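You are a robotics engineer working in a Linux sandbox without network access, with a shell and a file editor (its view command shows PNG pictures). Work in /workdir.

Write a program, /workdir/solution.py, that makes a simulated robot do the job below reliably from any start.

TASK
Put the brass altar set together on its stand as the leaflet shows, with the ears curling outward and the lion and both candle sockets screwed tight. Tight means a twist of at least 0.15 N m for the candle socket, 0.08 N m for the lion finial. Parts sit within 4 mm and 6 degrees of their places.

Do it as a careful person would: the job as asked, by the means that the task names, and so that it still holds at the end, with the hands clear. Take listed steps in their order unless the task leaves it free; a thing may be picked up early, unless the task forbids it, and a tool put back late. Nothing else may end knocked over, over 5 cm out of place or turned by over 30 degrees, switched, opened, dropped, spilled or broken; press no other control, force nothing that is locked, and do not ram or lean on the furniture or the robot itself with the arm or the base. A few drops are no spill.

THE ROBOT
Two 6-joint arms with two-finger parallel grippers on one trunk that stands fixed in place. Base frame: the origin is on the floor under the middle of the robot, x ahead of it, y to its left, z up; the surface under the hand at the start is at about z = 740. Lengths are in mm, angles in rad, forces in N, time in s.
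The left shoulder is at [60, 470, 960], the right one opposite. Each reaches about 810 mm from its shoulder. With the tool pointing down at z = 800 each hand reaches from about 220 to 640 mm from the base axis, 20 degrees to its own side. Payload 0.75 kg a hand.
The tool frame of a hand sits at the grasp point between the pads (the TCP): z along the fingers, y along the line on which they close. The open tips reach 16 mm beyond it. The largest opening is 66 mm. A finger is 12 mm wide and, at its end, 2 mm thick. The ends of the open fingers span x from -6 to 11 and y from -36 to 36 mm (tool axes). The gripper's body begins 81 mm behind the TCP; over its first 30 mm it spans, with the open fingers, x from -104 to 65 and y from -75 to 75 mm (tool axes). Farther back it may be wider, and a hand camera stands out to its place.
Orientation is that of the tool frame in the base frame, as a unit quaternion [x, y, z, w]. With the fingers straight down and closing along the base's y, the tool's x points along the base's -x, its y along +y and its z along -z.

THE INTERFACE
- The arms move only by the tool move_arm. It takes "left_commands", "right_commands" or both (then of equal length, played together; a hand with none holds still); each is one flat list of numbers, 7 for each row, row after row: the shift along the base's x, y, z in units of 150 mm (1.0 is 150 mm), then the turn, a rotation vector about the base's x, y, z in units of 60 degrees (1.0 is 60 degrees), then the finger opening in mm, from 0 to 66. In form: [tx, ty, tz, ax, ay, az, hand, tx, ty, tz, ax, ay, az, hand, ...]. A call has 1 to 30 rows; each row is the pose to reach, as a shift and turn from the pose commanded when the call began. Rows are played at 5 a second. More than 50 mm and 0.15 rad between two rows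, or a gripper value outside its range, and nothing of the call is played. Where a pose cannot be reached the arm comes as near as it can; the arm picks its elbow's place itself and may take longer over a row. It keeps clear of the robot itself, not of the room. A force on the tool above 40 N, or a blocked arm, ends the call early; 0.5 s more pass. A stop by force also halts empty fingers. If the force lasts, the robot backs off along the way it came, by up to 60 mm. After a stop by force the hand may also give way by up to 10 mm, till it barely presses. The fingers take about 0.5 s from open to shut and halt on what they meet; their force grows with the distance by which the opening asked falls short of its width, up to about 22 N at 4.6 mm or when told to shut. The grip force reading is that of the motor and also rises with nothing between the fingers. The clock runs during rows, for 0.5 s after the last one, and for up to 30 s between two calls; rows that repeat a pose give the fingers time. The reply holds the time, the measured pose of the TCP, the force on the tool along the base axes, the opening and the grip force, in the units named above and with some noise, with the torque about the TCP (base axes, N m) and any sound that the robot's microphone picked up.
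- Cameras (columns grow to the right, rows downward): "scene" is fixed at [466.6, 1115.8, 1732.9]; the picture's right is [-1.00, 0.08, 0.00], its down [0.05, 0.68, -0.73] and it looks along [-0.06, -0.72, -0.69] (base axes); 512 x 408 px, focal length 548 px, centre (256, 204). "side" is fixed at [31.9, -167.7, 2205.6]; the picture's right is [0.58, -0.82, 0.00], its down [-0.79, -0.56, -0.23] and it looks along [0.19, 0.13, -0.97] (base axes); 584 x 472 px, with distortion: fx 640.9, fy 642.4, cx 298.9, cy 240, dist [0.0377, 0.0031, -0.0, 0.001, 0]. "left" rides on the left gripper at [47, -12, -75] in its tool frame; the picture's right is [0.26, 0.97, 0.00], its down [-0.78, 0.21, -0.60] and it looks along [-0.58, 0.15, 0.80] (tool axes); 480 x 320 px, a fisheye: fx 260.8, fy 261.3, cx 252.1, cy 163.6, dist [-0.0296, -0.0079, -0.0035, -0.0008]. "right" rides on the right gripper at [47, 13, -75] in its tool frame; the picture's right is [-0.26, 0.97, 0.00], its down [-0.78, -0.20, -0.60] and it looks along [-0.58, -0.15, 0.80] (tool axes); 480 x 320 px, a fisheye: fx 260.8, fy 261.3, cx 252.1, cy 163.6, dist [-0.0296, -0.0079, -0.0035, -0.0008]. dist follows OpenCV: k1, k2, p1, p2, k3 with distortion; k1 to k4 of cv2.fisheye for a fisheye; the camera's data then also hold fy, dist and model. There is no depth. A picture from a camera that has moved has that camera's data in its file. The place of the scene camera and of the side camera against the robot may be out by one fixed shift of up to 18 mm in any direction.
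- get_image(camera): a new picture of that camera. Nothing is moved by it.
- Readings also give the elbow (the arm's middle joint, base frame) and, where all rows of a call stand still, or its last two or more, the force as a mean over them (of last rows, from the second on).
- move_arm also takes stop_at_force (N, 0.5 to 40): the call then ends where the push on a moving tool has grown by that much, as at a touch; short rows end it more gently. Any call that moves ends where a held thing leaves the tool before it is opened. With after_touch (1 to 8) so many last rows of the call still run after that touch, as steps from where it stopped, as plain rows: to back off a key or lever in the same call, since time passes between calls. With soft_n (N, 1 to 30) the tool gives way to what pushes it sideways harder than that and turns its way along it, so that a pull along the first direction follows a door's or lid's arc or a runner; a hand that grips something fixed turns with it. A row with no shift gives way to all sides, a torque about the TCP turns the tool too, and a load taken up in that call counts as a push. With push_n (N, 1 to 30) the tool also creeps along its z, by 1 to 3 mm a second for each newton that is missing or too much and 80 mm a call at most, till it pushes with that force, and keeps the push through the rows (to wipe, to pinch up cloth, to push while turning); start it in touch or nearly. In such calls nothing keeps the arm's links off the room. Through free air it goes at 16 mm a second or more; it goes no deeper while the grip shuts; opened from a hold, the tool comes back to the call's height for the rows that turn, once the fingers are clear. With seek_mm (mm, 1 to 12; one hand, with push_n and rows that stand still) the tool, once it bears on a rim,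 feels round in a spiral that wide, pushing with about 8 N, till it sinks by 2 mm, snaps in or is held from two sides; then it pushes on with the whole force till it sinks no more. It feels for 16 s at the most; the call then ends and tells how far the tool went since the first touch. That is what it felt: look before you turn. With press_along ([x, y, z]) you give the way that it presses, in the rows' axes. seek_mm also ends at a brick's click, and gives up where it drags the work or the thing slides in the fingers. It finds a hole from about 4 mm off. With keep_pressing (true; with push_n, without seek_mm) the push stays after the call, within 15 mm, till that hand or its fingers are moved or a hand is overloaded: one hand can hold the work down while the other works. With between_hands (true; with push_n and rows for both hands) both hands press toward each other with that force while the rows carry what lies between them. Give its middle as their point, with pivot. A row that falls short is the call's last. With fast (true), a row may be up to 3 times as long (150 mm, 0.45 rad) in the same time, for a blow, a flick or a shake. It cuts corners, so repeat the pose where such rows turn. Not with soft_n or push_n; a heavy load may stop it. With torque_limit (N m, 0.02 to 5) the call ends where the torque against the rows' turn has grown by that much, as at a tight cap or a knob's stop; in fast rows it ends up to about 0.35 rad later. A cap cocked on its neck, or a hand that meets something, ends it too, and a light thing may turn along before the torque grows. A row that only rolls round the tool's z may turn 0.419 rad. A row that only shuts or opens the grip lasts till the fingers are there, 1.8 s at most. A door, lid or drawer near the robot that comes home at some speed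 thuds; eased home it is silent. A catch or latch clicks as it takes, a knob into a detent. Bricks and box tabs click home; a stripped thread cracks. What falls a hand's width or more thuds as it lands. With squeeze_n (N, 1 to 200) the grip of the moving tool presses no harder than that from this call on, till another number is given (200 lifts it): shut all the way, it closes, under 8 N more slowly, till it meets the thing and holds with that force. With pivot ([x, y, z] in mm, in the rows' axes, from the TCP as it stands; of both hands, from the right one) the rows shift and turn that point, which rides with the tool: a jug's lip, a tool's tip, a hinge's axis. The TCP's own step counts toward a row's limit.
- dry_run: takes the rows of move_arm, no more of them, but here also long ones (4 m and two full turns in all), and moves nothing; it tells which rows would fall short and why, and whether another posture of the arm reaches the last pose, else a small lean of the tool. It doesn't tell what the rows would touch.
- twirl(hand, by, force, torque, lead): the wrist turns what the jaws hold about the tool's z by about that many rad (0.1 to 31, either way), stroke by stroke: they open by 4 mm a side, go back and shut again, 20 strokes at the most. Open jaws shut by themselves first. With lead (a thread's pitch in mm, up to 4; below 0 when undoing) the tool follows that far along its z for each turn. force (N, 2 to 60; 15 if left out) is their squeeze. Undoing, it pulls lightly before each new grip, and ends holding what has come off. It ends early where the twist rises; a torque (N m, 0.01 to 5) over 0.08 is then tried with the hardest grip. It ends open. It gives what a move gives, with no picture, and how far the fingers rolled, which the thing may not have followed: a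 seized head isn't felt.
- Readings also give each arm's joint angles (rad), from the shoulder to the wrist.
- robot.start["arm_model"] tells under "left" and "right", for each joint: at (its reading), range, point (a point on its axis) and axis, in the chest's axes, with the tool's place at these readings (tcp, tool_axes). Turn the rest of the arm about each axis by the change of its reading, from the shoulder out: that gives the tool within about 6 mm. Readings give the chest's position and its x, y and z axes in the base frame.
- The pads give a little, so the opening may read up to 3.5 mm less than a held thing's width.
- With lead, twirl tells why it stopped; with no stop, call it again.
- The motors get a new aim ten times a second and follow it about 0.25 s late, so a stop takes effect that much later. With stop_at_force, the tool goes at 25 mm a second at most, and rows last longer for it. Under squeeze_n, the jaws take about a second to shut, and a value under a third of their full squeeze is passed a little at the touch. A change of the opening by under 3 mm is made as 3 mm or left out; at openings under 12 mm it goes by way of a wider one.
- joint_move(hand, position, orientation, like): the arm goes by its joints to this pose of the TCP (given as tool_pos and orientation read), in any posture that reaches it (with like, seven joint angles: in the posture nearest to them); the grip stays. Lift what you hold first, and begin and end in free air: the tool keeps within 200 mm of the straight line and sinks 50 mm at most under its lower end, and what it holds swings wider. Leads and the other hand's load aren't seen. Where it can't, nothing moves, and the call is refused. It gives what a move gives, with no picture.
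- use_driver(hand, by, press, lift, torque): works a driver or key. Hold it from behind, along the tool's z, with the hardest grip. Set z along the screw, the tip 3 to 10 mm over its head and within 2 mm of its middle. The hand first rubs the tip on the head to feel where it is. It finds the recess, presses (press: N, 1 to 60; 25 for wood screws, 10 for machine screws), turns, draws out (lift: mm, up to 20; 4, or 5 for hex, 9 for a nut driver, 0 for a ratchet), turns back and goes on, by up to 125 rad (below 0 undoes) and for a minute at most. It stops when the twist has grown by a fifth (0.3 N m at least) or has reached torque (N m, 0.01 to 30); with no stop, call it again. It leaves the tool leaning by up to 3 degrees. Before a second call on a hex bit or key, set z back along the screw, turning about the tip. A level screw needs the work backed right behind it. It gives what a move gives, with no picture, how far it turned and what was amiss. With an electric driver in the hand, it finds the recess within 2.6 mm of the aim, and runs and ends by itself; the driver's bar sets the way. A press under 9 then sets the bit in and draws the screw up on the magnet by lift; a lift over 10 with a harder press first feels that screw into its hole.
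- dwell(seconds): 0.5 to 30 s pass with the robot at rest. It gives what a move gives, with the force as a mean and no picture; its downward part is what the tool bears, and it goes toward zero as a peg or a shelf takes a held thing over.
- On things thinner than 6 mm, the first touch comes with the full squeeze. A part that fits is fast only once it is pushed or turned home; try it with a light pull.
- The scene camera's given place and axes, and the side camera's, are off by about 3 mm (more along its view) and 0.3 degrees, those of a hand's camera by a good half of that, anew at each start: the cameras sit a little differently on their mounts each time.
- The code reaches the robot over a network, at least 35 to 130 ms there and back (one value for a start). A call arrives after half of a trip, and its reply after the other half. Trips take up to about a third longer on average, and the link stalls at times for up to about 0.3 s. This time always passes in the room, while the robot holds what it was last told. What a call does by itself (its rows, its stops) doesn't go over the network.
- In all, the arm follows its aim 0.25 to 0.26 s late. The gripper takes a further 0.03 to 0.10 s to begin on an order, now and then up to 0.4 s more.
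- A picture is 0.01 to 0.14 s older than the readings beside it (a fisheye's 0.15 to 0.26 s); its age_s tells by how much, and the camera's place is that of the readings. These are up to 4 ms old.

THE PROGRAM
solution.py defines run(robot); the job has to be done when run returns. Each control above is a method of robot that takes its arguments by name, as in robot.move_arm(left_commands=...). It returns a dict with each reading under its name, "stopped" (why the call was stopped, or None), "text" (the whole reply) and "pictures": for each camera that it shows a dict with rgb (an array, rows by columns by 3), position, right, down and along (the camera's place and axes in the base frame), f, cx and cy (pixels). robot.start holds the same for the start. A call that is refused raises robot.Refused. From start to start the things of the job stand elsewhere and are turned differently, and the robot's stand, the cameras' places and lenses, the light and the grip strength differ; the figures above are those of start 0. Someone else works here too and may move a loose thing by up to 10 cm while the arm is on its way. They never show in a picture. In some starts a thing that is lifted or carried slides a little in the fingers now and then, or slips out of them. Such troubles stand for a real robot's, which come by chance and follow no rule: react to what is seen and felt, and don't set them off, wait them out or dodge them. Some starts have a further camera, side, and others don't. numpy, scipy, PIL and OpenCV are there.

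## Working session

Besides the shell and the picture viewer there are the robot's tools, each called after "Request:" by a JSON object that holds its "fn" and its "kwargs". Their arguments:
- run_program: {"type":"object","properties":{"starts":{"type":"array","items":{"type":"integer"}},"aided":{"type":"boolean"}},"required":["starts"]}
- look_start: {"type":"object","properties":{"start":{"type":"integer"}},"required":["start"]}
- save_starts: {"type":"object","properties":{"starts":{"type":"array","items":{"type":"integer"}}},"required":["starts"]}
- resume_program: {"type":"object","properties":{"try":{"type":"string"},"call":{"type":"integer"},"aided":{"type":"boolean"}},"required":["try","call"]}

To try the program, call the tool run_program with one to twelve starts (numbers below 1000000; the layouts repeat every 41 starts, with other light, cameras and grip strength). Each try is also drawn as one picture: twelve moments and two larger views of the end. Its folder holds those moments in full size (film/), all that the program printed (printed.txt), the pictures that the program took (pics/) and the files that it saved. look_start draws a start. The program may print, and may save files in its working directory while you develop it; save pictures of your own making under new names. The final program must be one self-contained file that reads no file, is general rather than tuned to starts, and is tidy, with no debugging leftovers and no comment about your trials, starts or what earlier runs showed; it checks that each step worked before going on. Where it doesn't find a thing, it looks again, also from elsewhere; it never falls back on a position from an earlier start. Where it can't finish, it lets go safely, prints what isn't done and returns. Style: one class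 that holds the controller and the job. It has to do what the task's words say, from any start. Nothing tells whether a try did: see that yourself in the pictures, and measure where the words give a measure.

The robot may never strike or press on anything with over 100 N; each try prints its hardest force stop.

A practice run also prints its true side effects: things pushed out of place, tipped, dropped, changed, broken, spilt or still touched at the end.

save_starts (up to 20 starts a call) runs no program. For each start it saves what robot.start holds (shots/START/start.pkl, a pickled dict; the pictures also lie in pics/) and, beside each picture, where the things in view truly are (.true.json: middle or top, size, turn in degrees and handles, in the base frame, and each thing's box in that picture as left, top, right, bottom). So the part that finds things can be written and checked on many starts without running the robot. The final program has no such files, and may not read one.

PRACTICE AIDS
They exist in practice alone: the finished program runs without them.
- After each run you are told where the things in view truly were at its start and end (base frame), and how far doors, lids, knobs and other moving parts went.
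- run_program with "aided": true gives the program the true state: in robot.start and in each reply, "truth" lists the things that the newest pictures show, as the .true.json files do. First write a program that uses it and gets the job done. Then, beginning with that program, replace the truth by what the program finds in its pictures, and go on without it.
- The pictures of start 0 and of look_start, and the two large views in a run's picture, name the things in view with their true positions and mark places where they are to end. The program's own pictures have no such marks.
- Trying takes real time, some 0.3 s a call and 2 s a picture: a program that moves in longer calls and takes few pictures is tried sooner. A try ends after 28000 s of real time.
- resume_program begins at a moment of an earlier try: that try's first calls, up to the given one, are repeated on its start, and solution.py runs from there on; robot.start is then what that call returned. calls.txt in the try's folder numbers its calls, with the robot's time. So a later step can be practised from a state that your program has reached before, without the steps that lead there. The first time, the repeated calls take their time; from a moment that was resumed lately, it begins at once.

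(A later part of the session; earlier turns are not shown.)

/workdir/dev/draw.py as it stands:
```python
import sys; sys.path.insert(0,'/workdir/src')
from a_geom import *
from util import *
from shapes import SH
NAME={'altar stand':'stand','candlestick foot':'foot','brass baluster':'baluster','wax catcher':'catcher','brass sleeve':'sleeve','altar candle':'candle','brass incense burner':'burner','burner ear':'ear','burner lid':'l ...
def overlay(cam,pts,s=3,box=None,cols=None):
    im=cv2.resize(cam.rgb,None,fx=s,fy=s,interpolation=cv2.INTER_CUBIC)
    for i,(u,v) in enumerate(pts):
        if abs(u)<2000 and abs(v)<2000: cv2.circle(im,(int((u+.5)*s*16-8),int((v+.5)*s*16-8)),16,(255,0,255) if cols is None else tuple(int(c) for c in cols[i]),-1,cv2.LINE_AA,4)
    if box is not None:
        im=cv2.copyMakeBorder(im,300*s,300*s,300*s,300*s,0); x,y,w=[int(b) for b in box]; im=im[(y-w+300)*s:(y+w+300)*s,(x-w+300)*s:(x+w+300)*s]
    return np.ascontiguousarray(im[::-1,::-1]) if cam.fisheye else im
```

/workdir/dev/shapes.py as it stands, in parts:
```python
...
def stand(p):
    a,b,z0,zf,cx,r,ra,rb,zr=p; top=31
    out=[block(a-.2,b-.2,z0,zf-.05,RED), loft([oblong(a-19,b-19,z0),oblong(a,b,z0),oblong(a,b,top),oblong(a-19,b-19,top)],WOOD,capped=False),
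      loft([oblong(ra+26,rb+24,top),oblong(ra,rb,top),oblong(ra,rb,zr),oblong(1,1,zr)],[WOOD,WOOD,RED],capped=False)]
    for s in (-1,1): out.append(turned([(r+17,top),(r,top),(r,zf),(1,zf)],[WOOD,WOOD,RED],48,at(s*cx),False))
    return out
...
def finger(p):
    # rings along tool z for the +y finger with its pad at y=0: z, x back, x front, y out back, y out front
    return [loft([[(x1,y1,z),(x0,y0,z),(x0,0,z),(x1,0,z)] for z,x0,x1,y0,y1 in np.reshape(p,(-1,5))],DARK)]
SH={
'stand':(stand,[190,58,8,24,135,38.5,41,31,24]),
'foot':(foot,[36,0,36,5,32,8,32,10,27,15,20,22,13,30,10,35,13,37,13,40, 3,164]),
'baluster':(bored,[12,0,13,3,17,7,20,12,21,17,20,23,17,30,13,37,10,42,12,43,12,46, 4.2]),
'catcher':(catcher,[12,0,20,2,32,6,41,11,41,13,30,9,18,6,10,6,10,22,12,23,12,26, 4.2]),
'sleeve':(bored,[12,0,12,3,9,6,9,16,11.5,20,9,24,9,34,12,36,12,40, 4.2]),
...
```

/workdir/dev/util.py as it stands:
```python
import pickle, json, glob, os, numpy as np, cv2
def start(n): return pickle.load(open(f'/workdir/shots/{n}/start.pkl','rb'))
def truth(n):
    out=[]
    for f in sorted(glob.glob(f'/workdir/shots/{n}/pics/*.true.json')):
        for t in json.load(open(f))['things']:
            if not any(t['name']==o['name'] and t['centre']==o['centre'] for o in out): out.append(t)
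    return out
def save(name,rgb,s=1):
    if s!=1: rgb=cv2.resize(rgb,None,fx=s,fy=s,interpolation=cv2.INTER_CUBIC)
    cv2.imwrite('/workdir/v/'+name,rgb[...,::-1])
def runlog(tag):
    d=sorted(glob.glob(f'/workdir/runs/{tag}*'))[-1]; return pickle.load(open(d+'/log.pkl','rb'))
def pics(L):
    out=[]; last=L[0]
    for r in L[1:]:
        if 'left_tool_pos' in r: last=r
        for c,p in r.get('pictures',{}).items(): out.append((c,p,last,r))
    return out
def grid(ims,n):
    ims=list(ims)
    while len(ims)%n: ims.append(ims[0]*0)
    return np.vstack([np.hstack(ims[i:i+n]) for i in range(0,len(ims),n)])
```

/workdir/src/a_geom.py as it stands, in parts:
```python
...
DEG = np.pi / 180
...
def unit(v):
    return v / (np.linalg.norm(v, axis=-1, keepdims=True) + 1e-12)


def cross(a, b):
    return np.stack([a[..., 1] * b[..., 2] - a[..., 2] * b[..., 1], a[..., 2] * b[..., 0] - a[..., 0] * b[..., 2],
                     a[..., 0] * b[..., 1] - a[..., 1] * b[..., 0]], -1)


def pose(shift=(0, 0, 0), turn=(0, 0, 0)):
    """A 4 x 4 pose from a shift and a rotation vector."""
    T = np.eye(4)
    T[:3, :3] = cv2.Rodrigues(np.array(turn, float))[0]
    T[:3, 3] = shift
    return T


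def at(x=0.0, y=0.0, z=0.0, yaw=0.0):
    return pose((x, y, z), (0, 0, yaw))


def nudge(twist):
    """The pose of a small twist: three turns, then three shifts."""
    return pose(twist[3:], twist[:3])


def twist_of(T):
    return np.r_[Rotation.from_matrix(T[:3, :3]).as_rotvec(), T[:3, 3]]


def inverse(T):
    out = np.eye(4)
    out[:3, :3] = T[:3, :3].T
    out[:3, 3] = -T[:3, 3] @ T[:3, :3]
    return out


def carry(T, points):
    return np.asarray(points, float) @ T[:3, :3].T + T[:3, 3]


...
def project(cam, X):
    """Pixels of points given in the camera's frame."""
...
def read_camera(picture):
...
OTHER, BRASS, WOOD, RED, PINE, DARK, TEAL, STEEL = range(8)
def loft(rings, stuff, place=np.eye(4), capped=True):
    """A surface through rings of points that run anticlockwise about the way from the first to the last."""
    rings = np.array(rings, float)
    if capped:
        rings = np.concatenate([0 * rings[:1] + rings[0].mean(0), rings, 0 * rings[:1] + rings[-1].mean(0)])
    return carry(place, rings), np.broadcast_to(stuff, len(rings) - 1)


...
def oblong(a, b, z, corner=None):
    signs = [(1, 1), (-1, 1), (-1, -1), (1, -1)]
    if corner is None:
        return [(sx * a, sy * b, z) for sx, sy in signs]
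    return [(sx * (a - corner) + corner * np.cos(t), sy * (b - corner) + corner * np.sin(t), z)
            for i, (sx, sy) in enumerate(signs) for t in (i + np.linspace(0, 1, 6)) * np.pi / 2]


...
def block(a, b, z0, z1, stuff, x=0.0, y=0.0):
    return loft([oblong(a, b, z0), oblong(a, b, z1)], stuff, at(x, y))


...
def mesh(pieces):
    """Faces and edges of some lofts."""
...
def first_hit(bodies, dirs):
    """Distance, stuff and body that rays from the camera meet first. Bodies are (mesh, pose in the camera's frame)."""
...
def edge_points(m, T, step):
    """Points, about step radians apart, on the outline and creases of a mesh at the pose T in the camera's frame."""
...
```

View /workdir/v/a.png

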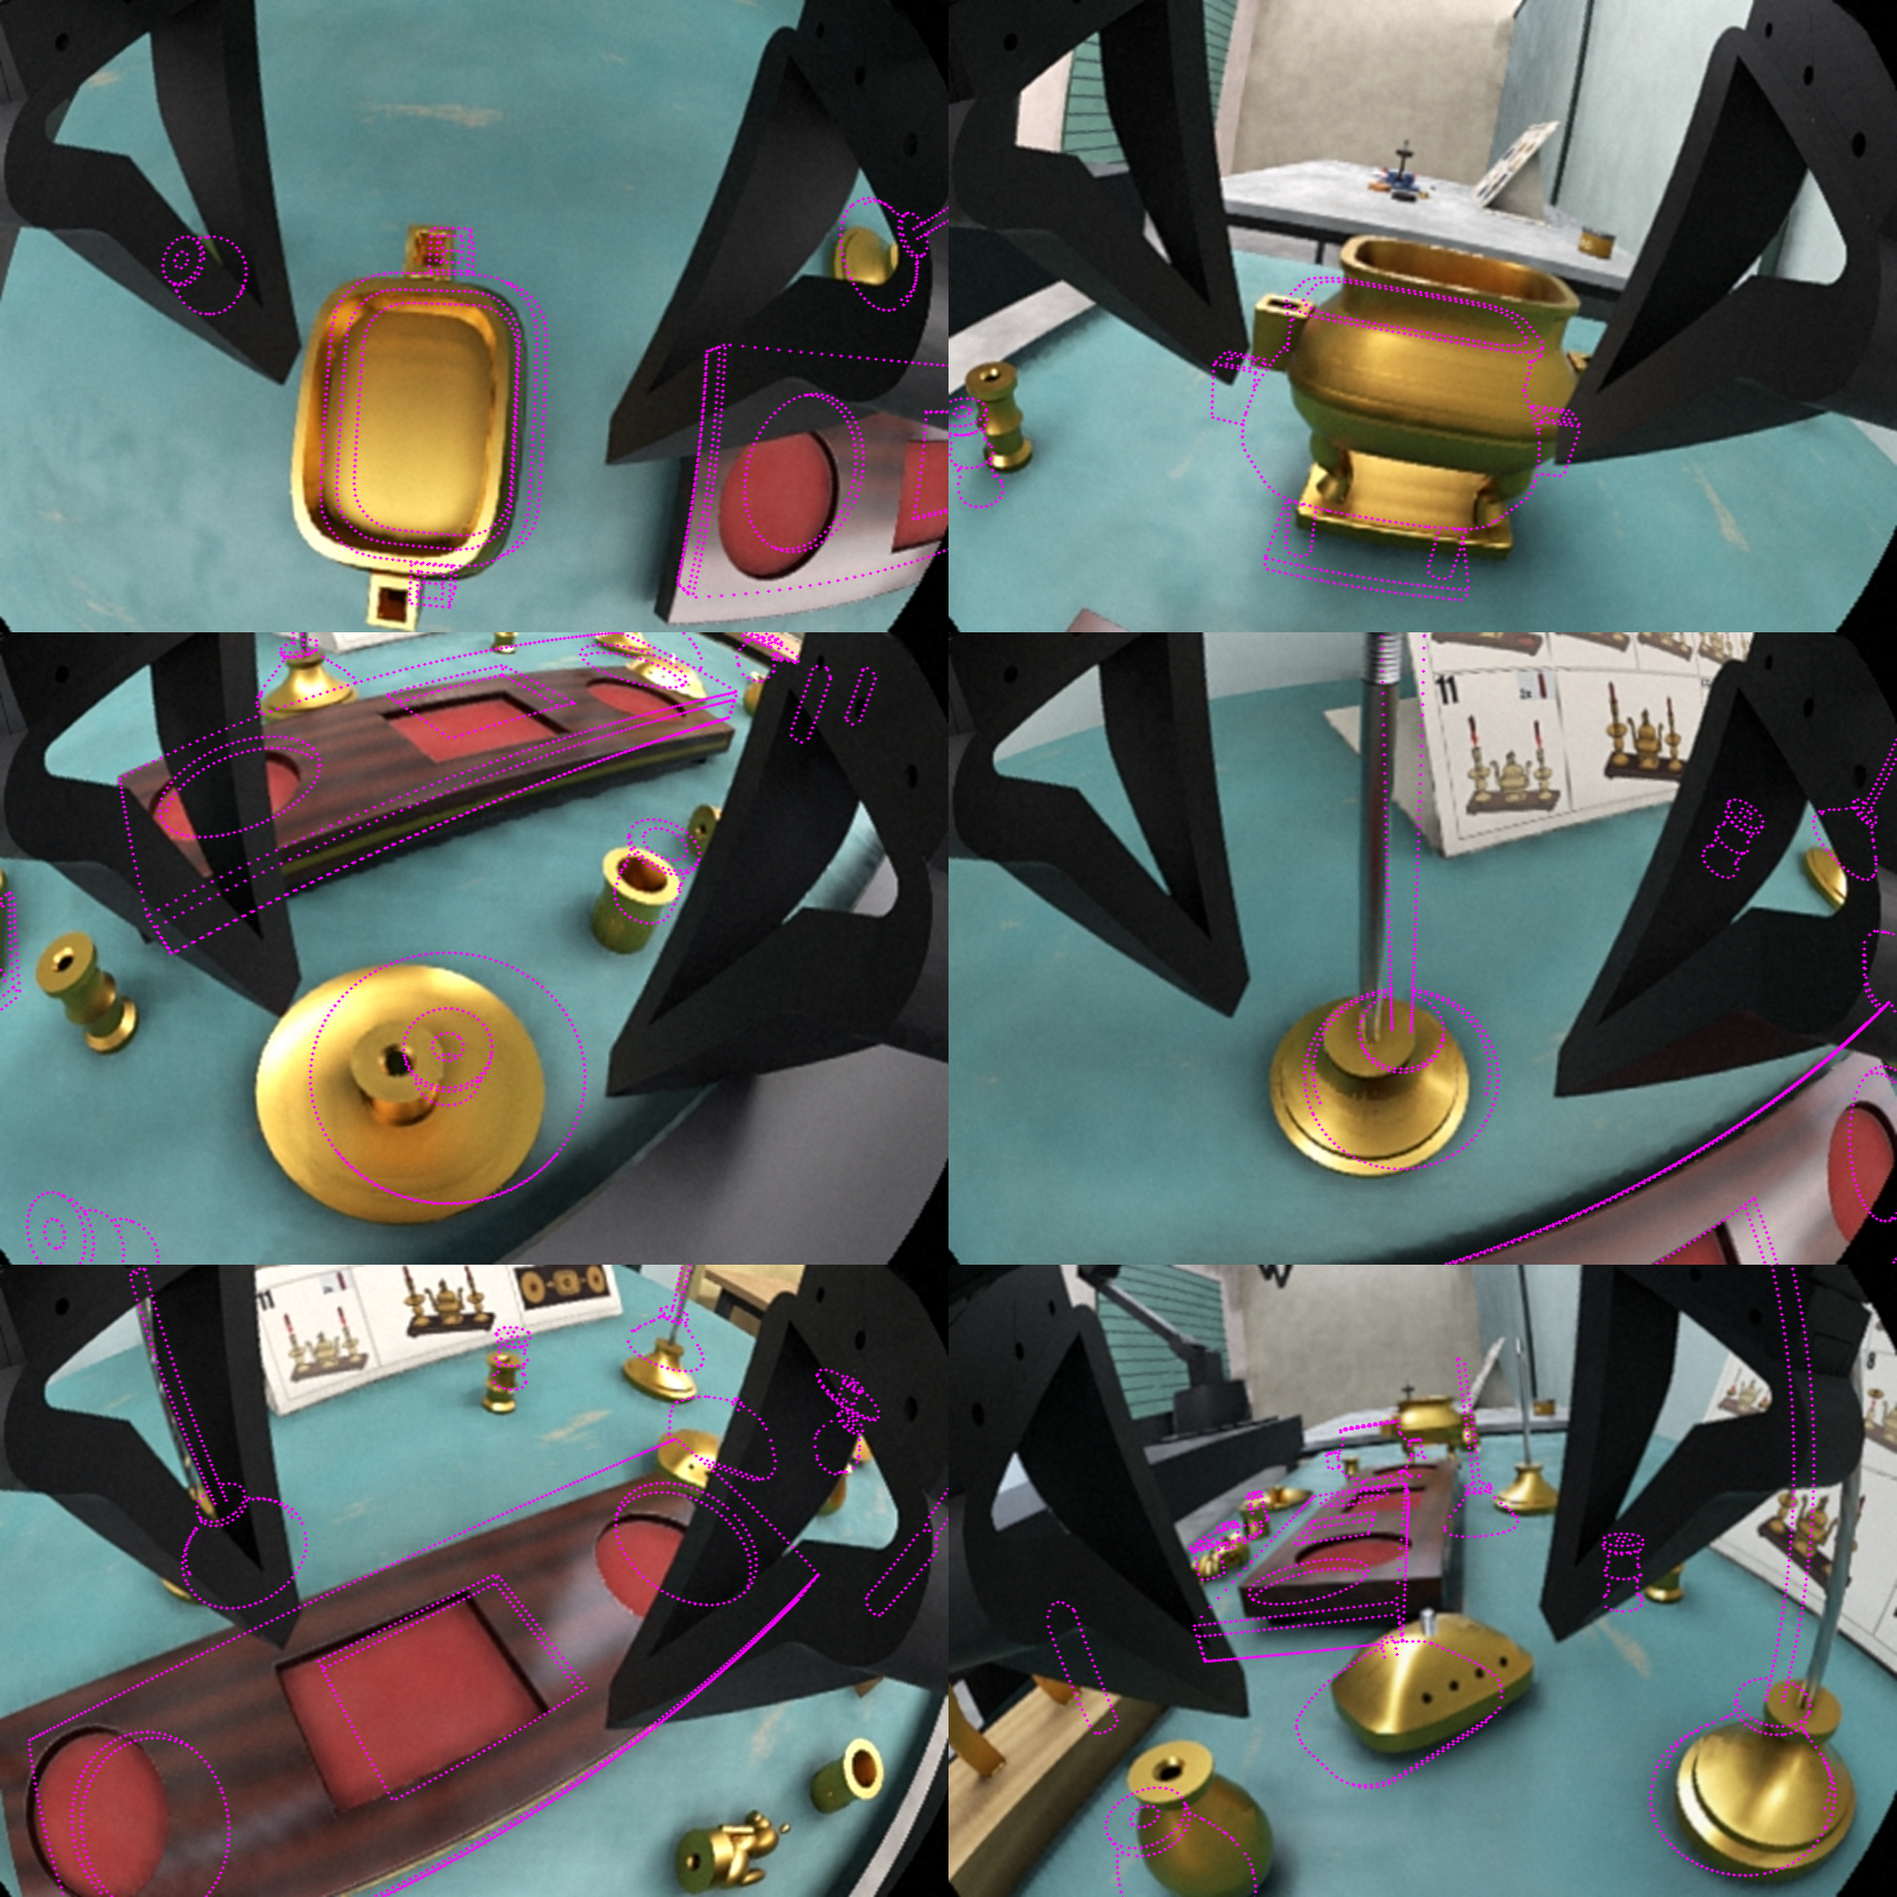

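```bash
cd /workdir/dev; python3 -c "
from draw import *
P=pics(runlog('008'))
def toolT(l,h):
    T=np.eye(4); T[:3,:3]=Rotation.from_quat(l[h+'_orientation']).as_matrix(); T[:3,3]=l[h+'_tool_pos']; return T
xs=np.arange(-25,45,.5); ys=np.arange(-5,45,.5); zs=np.array([14,10,5,0,-10,-20,-30,-35,-40,-45,-50,-55,-60,-70])
G=np.stack(np.meshgrid(xs,ys,zs,indexing='ij'),-1); cnt=np.zeros(G.shape[:3])
for i in range(14):
    c,p,l,r=P[i]; cam=read_camera(p); M=inverse(toolT(l,c))@cam.T
    if i%7==0: print(np.round(M,4))
    dark=cv2.dilate((cv2.blur(cam.rgb,(3,3)).max(2)<70).astype(np.uint8),np.ones((7,7),np.uint8))
    for s in (-1,1):
        X=G*[1,s,1]+[0,s*l[c+'_finger_gap']/2,0]; uv=np.round(project(cam,carry(inverse(M),X))).astype(int)
        ins=(uv[...,0]>=0)&(uv[...,0]<480)&(uv[...,1]>=0)&(uv[...,1]<320)
        cnt+=ins&(dark[uv[...,1].clip(0,319),uv[...,0].clip(0,479)]==0)
ims=[]
for k,z in enumerate(zs):
    im=np.zeros(cnt.shape[:2]+(3,),np.uint8)+(255*np.exp(-cnt[...,k]/1.5))[...,None].astype(np.uint8)
    im[(xs%10==0),:,0]=200; im[:,(ys%10==0),0]=200; im[xs==0,:,1]=200; im[:,ys==0,1]=200
    im=cv2.resize(im,None,fx=2.5,fy=2.5,interpolation=0); cv2.putText(im,str(z),(170,20),0,.7,(255,255,0),2); ims.append(im)
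save('a.png',grid(ims,7))
"
```

```text
[[ 2.55700e-01 -7.76800e-01 -5.75500e-01  4.65665e+01]
 [ 9.66800e-01  2.05100e-01  1.52600e-01 -1.32700e+01]
 [-5.00000e-04 -5.95400e-01  8.03400e-01 -7.49010e+01]
 [ 0.00000e+00  0.00000e+00  0.00000e+00  1.00000e+00]]
[[-2.55400e-01 -7.76600e-01 -5.76000e-01  4.72806e+01]
 [ 9.66800e-01 -2.04900e-01 -1.52500e-01  1.27196e+01]
 [ 4.00000e-04 -5.95800e-01  8.03100e-01 -7.39054e+01]
 [ 0.00000e+00  0.00000e+00  0.00000e+00  1.00000e+00]]
```

View /workdir/v/a.png

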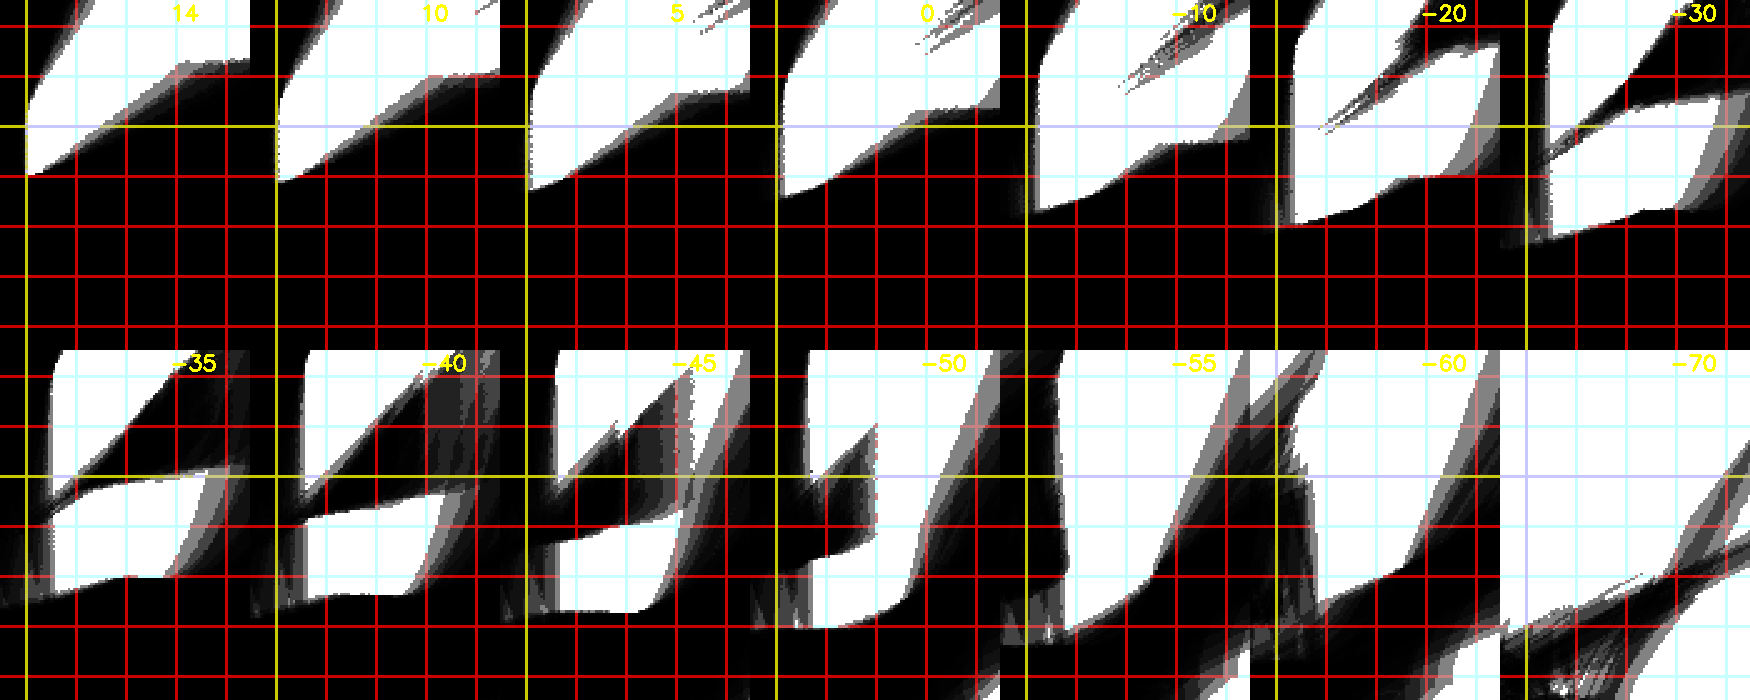

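```bash
cd /workdir; cat > src/b_see.py <<'E'
from a_geom import *
from colours import stuff_maps


# ---------------------------------------------------------------- edges in pictures

def sample(image, uv):
    """Bilinear values of an image at an array of pixels."""
    flat = uv.reshape(-1, 2).astype(np.float32)
    count = len(flat)
    flat = np.resize(flat, (count // 1024 + 1, 1024, 2))
    out = cv2.remap(image, flat, None, cv2.INTER_LINEAR, borderMode=cv2.BORDER_REPLICATE)
    return out.reshape(-1, *image.shape[2:])[:count].reshape(uv.shape[:-1] + image.shape[2:])


def prepare(cam):
    """Adds to a picture its smoothed colours, what stuff each pixel seems to be, and where it shows anything."""
    cam.colour = cv2.GaussianBlur(cam.rgb.astype(np.float32), (0, 0), 0.6)
    cam.stuff = stuff_maps(cam.colour)
    black = cv2.morphologyEx((cam.colour.max(2) < 5).astype(np.uint8), cv2.MORPH_OPEN, np.ones((5, 5)))
    valid = cv2.erode(1 - black, np.ones((7, 7)), borderValue=0)
    cam.valid = valid.astype(np.float32)
    return cam


def visible_edges(cam, bodies, wanted, spacing=3.0):
    """The edge points of the wanted bodies that the camera should see, with the stuff on both of their sides."""
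    found = []
    for index in wanted:
        m, T = bodies[index]
        middle = carry(T, m.middle)
        far = np.linalg.norm(middle)
        if far > m.radius and np.arccos(middle[2] / far) - np.arcsin(m.radius / far) > 1.05:
            continue
        e = edge_points(m, T, spacing / cam.f[0])
        e.body, e.X, e.M = np.full(len(e.x), index), carry(T, e.x), e.normal @ T[:3, :3].T
        found.append(vars(e))
    if not found:
        return None
    e = Rec(**{key: np.concatenate([f[key] for f in found]) for key in found[0]})
    e.uv = project(cam, e.X)
    e = some(e, (sample(cam.valid, e.uv) > 0.99) & (e.X[:, 2] > 5))
    far = np.linalg.norm(e.X, axis=1)
    e.size = far / cam.f[0]
    aside = e.X + e.M * (e.size * np.where(e.outline, 1.0, 0.2))[:, None]
    depth, behind, which = first_hit(bodies, unit(aside))
    e.outer = np.where(e.outline, behind, e.outer)
    e.step = project(cam, e.X + e.M * e.size[:, None]) - e.uv
    e.hidden_by = np.where(depth > far - 1.0, -1, which)
    e = some(e, e.hidden_by < 0)
    return e if len(e.x) else None


def some(rows, keep):
    return Rec(**{key: value[keep] for key, value in vars(rows).items()})


def stuff_at(cam, stuff, uv):
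    """How likely the pixels (one row of them for each entry of stuff) show that stuff."""
    rows = cam.rgb.shape[0]
    spots = np.stack([uv[..., 0], np.clip(uv[..., 1], 0, rows - 1) + rows * stuff.reshape((-1,) + (1,) * (uv.ndim - 2))], -1)
    return sample(cam.stuff.reshape(-1, cam.stuff.shape[2]), spots)


def find_edges(cam, e, reach):
    """Looks across each edge point for the picture's edges: their offsets in pixels and how well they suit."""
    offsets = np.arange(-reach - 2.5, reach + 2.6, 0.5)
    line = e.uv[:, None] + offsets[:, None] * e.step[:, None]
    along = unit(e.step)[:, None, ::-1] * [-1, 1]
    colour = sum(sample(cam.colour, line + k * along) for k in (-1.2, 0, 1.2)) / 3
    own = stuff_at(cam, e.inner, line)
    change = np.linalg.norm(colour[:, 6:-4] - colour[:, 4:-6], axis=2)
    strength = change / (12 + 0.12 * colour[:, 5:-5].mean(2))
    within = np.maximum(own[:, :-10], own[:, 2:-8])
    beyond = np.minimum(own[:, 10:], own[:, 8:-2])
    suits = np.where(((e.inner != e.outer) & (e.inner != STEEL))[:, None], np.clip(within - beyond, 0.03, 1), 0.4)
    score = suits * strength ** 2 / (strength ** 2 + 0.25) * (sample(cam.valid, line[:, 5:-5]) > 0.99)
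    before, here, after = change[:, :-2], change[:, 1:-1], change[:, 2:]
    score = score[:, 1:-1] * ((here > before) & (here >= after))
    exact = offsets[6:-6] + 0.25 * (before - after) / np.minimum(before - 2 * here + after, -1e-3)
    best = np.argsort(-score, axis=1)[:, :4]
    e.scores = np.take_along_axis(score, best, 1)
    e.offsets = np.where(e.scores > 0, np.take_along_axis(exact, best, 1), 99.0)
    return e


def match(e, moved, sigma):
    """For each edge point, moved by so many pixels, the offset to its picture edge and the trust in it."""
    odds = e.scores * np.exp(-0.5 * ((e.offsets - moved[:, None]) / np.reshape(sigma, (-1, 1))) ** 2)
    total = odds.sum(1) + 1e-9
    return (odds * e.offsets).sum(1) / total, total / (total + 0.12) * (odds * e.scores).sum(1) / total


def best_turn(cam, e, span, steps=7):
    """The turn of the camera, within span, that lays the outlines best on the picture; and how well they lie."""
    e = some(e, (e.inner != e.outer) & (e.inner != STEEL))
    e = some(e, slice(None, None, len(e.x) // 250 + 1))
    centre, maps = np.zeros(3), cam.stuff
    for _ in range(3):
        gap = max(1.5, 0.6 * span / steps * cam.f[0])
        blurred = Rec(rgb=cam.rgb, stuff=np.array([cv2.GaussianBlur(m, (0, 0), gap * 0.6) for m in maps]))
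        wide, few = np.linspace(-span, span, 2 * steps + 1), np.linspace(-span, span, steps | 1)
        turns = centre + np.array(list(itertools.product(wide, wide, few)))
        basis = np.stack([project(cam, e.X @ pose(turn=centre + 0.01 * axis)[:3, :3]) for axis in np.eye(3)])
        origin = project(cam, e.X @ pose(turn=centre)[:3, :3])
        uv = origin[:, None] + np.einsum("tk,knc->ntc", turns - centre, (basis - origin) / 0.01)
        side = gap * e.step[:, None]
        score = (stuff_at(blurred, e.inner, uv - side) - stuff_at(blurred, e.inner, uv + side)).mean(0)
        centre, span, steps = turns[score.argmax()], span / steps * 1.2, 3
    return centre, score.max()
E
cat > src/colours.py <<'E'
from a_geom import *
def stuff_maps(c):
    sg=lambda x:1/(1+np.exp(-np.clip(x,-30,30)))
    L=np.log(c+12); a=L[...,0]-L[...,1]; b=L[...,2]-L[...,1]; l=c.max(2)
    brass=sg((-b-0.2)/0.05)
    teal=sg((-a-0.17)/0.04)*(1-brass)
    red=sg((a-0.6)/0.06)*(1-brass)
    dark=sg((62-l)/5)*sg((0.16-abs(a))/0.04)*(1-brass)
    wood=(1-brass)*(1-red)*(1-teal)*(1-dark)*sg((150-l)/20)
    z=0*a
    return np.array([z,brass,wood,red,brass,dark,teal,z],np.float32)
E
cd dev; python3 - <<'E'
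s=open('shapes.py').read()
s=s.replace("""[(x1,y1,z),(x0,y0,z),(x0,0,z),(x1,0,z)] for z,x0,x1,y0,y1 in np.reshape(p,(-1,5))""","""[(x1,y1,z),(x0,y1,z),(x0,y0,z),(x1,y0,z)] for z,x0,x1,y0,y1 in np.reshape(p,(-1,5))""")
s=s.replace("'rack':","'finger':(finger,[-80,-12,14,10,30, -58,-12,22,7,28, -45,-12,27,6,26, -35,-11,22,5,22, -28,-10,19,4,19, 16,-3,8,0,1]),\n'rack':")
s=s.replace("""out=[block(a-.2,b-.2,z0,zf-.05,RED), loft([oblong(a-19,b-19,z0),oblong(a,b,z0)""","""out=[loft([oblong(1,1,z0),oblong(a,b,z0)""").replace("oblong(a-19,b-19,top)],WOOD","oblong(a-15,b-17,top)],WOOD").replace("oblong(ra+26,rb+24,top)","oblong(ra+54,rb+22,top)").replace("(r+17,top)","(r+15,top)")
open('shapes.py','w').write(s)
E
cat > ba.py <<'E'
from draw import *
from b_see import *
import shapes, time
from scipy.linalg import solve
np.set_printoptions(precision=2,suppress=True,linewidth=200)
def toolT(l,h):
    T=np.eye(4); T[:3,:3]=Rotation.from_quat(l[h+'_orientation']).as_matrix(); T[:3,3]=l[h+'_tool_pos']; return T
def mirror(m):
    n=Rec(**vars(m)); n.V=m.V*[1,-1,1]; n.N=m.N*[1,-1,1]; n.Q=m.Q[:,::-1]; n.middle=m.middle*[1,-1,1]; return n
def loadpar():
    P={k:np.array(p,float) for k,(f,p) in shapes.SH.items()}
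    if os.path.exists('par.pkl'):
        for k,v in pickle.load(open('par.pkl','rb')).items():
            if k in P and len(v)==len(P[k]): P[k]=v
    return P
def meshes(par):
    M={k:mesh(shapes.SH[k][0](p)) for k,p in par.items()}; M['finger2']=mirror(M['finger']); return M
def views(tag):
    out=[]
    for c,p,l,r in pics(runlog(tag)):
        if c not in('left','right'): continue
        cam=prepare(read_camera(p)); cam.hand=c; cam.gap=l[c+'_finger_gap']; cam.mount=inverse(toolT(l,c))@cam.T; cam.q=np.array(l[c+'_joint angles']); cam.read=l; cam.reply=r; cam.run=tag
        out.append(cam)
    return out
def things(T):
    return [Rec(kind=NAME[t['name']],T=at(*t['centre'][:2],t['foot_top_z'][0],t['yaw']*DEG),free=[2,3,4]) for t in T if NAME[t['name']] in shapes.SH]
def bodies(cam,M,objs):
    W=inverse(cam.T); G=inverse(cam.mount)
    return [(M[o.kind],W@o.T) for o in objs]+[(M['finger'],G@at(y=cam.gap/2)),(M['finger2'],G@at(y=-cam.gap/2))]
def Jc(e): return -np.c_[cross(e.X,e.M),e.M]/e.size[:,None]
def Jo(e): return np.c_[cross(e.x,e.normal),e.normal]/e.size[:,None]
def align(cam,M,objs,span=8*DEG,pos=10):
    n=range(len(objs)); s=0
    if span:
        e=visible_edges(cam,bodies(cam,M,objs),n)
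        if e is None: return 0
        w,s=best_turn(cam,e,span); cam.T=cam.T@pose(turn=w)
    for reach,sigs in ((12,(6,5,4,3)),(8,(4,3,2,1.5)),(5,(2,1.5,1,1))):
        e=visible_edges(cam,bodies(cam,M,objs),n)
        if e is None: return 0
        find_edges(cam,e,reach); J=Jc(e); d=np.zeros(6); Pi=np.diag([1/(3*DEG)**2]*3+[1/pos**2]*3)
        for sg in sigs:
            o,w=match(e,J@d,sg); W=w/(sg*3)**2
            d=np.linalg.solve(J.T@(J*W[:,None])+Pi,J.T@(W*o))
        cam.T=cam.T@nudge(d)
    return w.mean()
def show(cam,M,objs,s=2,box=None,fingers=False):
    B=bodies(cam,M,objs); e=visible_edges(cam,B,range(len(objs)+2*fingers),2.5)
    if e is None: return overlay(cam,[],s,box)
    find_edges(cam,e,3); o,w=match(e,np.zeros(len(e.x)),1.0)
    return overlay(cam,e.uv,s,box,np.where(w[:,None]>0.2,[0,60,255],[255,0,255]))
def adjust(V,scenes,par,fit,sg=1.0,reach=4,sig_shape=0.7,verbose=True,hold=None):
    "one Gauss-Newton round on cameras, objects, shapes. scenes: run -> objs"
    M=meshes(par); idx={}; n=0
    def add(k,m):
        nonlocal n
        idx[k]=np.arange(n,n+m); n+=m
    D={}
    for k in fit:
        add(k,len(par[k])); D[k]=np.stack([(np.concatenate([r.reshape(-1,3) for r,_ in shapes.SH[k][0](par[k]+1e-3*np.eye(len(par[k]))[i])])-M[k].V)/1e-3 for i in range(len(par[k]))],-1)
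    for r,objs in scenes.items():
        for o in objs: add(id(o),len(o.free))
    H=np.zeros((n,n)); g=np.zeros(n); back=[]; stat={}
    for cam in V:
        objs=[o for o in scenes[cam.run] if getattr(o,'during',None) is None or o.during[0]<=cam.read['clock']<=o.during[1]]
        e=visible_edges(cam,bodies(cam,M,objs),range(len(objs)))
        if e is None: continue
        find_edges(cam,e,reach); o,w=match(e,np.zeros(len(e.x)),sg); W=w/sg**2/4
        J=np.zeros((len(o),n)); jo=Jo(e); C=Jc(e)
        for b,ob in enumerate(objs):
            s=np.flatnonzero(e.body==b)
            if not len(s): continue
            J[np.ix_(s,idx[id(ob)])]=jo[s][:,ob.free]
            if ob.kind in D:
                d=D[ob.kind][e.edge[s,0]]*(1-e.share[s,None,None])+D[ob.kind][e.edge[s,1]]*e.share[s,None,None]
                J[np.ix_(s,idx[ob.kind])]=np.einsum('nk,nkp->np',e.normal[s],d)/e.size[s,None]
            a=stat.setdefault(ob.kind,np.zeros(4)); a+=[len(s),w[s].sum(),(w[s]*o[s]).sum(),(w[s]*o[s]**2).sum()]
        u=np.flatnonzero(abs(J).sum(0)>0); J=J[:,u]
        A=np.linalg.inv(C.T@(C*W[:,None])+np.diag([1/(1*DEG)**2]*3+[1/3**2]*3)); Bm=J.T@(C*W[:,None]); gc=C.T@(W*o)
        H[np.ix_(u,u)]+=J.T@(J*W[:,None])-Bm@A@Bm.T; g[u]+=J.T@(W*o)-Bm@A@gc; back.append((cam,A,Bm,gc,u)); cam.cov=A; cam.q_fit=w.mean()
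    for k in fit:
        i=idx[k]; p0=np.array(shapes.SH[k][1],float); pw=np.full(len(i),1/3.**2)
        for j in shapes.FIX.get(k,[]): pw[j]=1e5
        H[i,i]+=1/sig_shape**2+pw; g[i]+=pw*(p0-par[k])
    for r,objs in scenes.items():
        for o in objs:
            i=idx[id(o)]; H[i,i]+=np.array([1/(5*DEG)**2]*3+[1/3**2]*3)[o.free]
            if getattr(o,'T0',None) is not None:
                pw=np.array([1/(0.4*DEG)**2]*3+[1/0.3**2]*3)[o.free]; H[i,i]+=pw; g[i]+=pw*twist_of(inverse(o.T)@o.T0)[o.free]
    x=solve(H,g,assume_a='pos')
    for k in fit: par[k]=par[k]+x[idx[k]]
    for r,objs in scenes.items():
        for o in objs:
            t=np.zeros(6); t[o.free]=x[idx[id(o)]]; o.T=o.T@nudge(t)
    for cam,A,Bm,gc,u in back: cam.T=cam.T@nudge(A@(gc-Bm.T@x[u]))
    if verbose: print(' '.join(f"{k}:{a[1]/a[0]:.2f}/{a[2]/a[1]:+.2f}/{np.sqrt(a[3]/a[1]):.2f}" for k,a in stat.items()))
E
echo "FIX={'stand':[0,1],'foot':[1,19],'baluster':[1,21],'catcher':[1,21],'sleeve':[1,17],'socket':[1,11],'candle':[1],'lid':[4],'rack':[]}" >> shapes.py
python3 -c "
from ba import *
V=views('007'); par=loadpar(); M=meshes(par); objs=things(truth(0))
t=time.time()
for i,c in enumerate(V):
    q=align(c,M,objs); print(i,round(q,2),twist_of(c.T@inverse(c.given))[:3]/DEG,c.T[:3,3]-c.given[:3,3],end=' | ')
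print(time.time()-t)
save('a.png',grid([show(V[i],M,objs) for i in (0,6,12,15,20,25)],2))
"
```

```text
0 0.24 [-2.43 -2.25  2.21] [-2.1  -0.37 -2.1 ] | 1 0.3 [-2.87 -4.42  2.37] [-8.02 -0.28  0.35] | 2 0.29 [-1.1   3.26  2.93] [-18.38   3.4   -2.47] | 3 0.34 [ 1.14 -2.83  4.69] [-7.54  9.3  -0.98] | 4 0.31 [-4.62 -0.31  0.86] [-13.1   -2.38  -2.11] | 5 0.27 [ 0.61 -3.24  4.49] [-8.07  8.9  -1.38] | 6 0.3 [-3.11 -0.41  0.79] [-10.03  -5.16  -6.38] | 7 0.37 [ 0.65 -2.83  1.9 ] [-2.98 -0.21 -6.44] | 8 0.36 [-0.34 -2.8   2.3 ] [-0.35  3.97 -3.26] | 9 0.31 [-3.65 -3.66  3.1 ] [-10.2   -3.38  -8.89] | 10 0.19 [-2.75 -2.76  3.52] [-3.84 -5.12 -2.83] | 11 0.31 [-6.95 -0.9   2.67] [ -9.89   2.66 -11.06] | 12 0.3 [-4.67 -1.35  3.12] [-7.95 -6.94 -7.46] | 13 0.24 [-3.28 -3.35  4.14] [-14.78  -6.66 -14.32] | 14 0.25 [-4.14 -0.4   3.14] [-10.73  -6.68  -2.7 ] | 15 0.34 [-3.86 -0.6   1.79] [-2.56 -2.82 -4.81] | 16 0.38 [-4.34 -0.73  1.23] [-2.29 -1.28 -4.07] | 17 0.39 [-4.7  -1.87  1.51] [-0.6  -0.63 -0.42] | 18 0.33 [-3.86 -0.29  2.84] [-2.15 -5.74  2.41] | 19 0.19 [0.7  3.65 2.69] [-16.34   7.44  -1.85] | 20 0.33 [-4.15 -0.45  2.31] [-6.4 -7.6 -1.9] | 21 0.35 [1.52 3.01 3.21] [-17.32   7.19  -3.48] | 22 0.46 [-1.47 -0.44  4.58] [0.06 0.33 4.13] | 23 0.41 [-2.47 -1.13  6.26] [-0.46 -3.9   3.5 ] | 24 0.37 [-3.18 -1.46  6.1 ] [-6.44  3.43  4.15] | 25 0.35 [-1.92 -1.6   6.52] [ 1.54 -0.44 -1.78] | 26 0.36 [-1.43 -0.99  6.22] [ 2.06 -2.37  5.15] | 27 0.38 [-2.34 -1.99  6.53] [ 1.2  -3.75  4.3 ] | 28 0.35 [-2.48 -2.4   6.39] [-4.71  2.39  1.98] | 29 0.36 [-1.08 -2.35  7.17] [ 2.09 -2.45 -0.94] | 30 0.08 [-1.57  4.01  3.91] [-9.2   3.26 -6.12] | 31 0.26 [-1.2  -0.57  6.13] [ 1.98 -2.49  8.08] | 32 0.26 [-1.95 -1.34  6.7 ] [ 2.62 -3.85  6.72] | 33 0.29 [-1.84 -3.16  5.94] [-0.52 -2.67  2.66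] | 34 0.2 [-2.3  -4.06  6.95] [-10.4  -10.14  -0.22] | 35 0.3 [-1.13 -4.01  6.14] [-1.15  3.44 -0.23] | 36 0.35 [-0.46 -3.16  5.6 ] [ 0.86  4.52 -1.99] | 3.176154375076294
```

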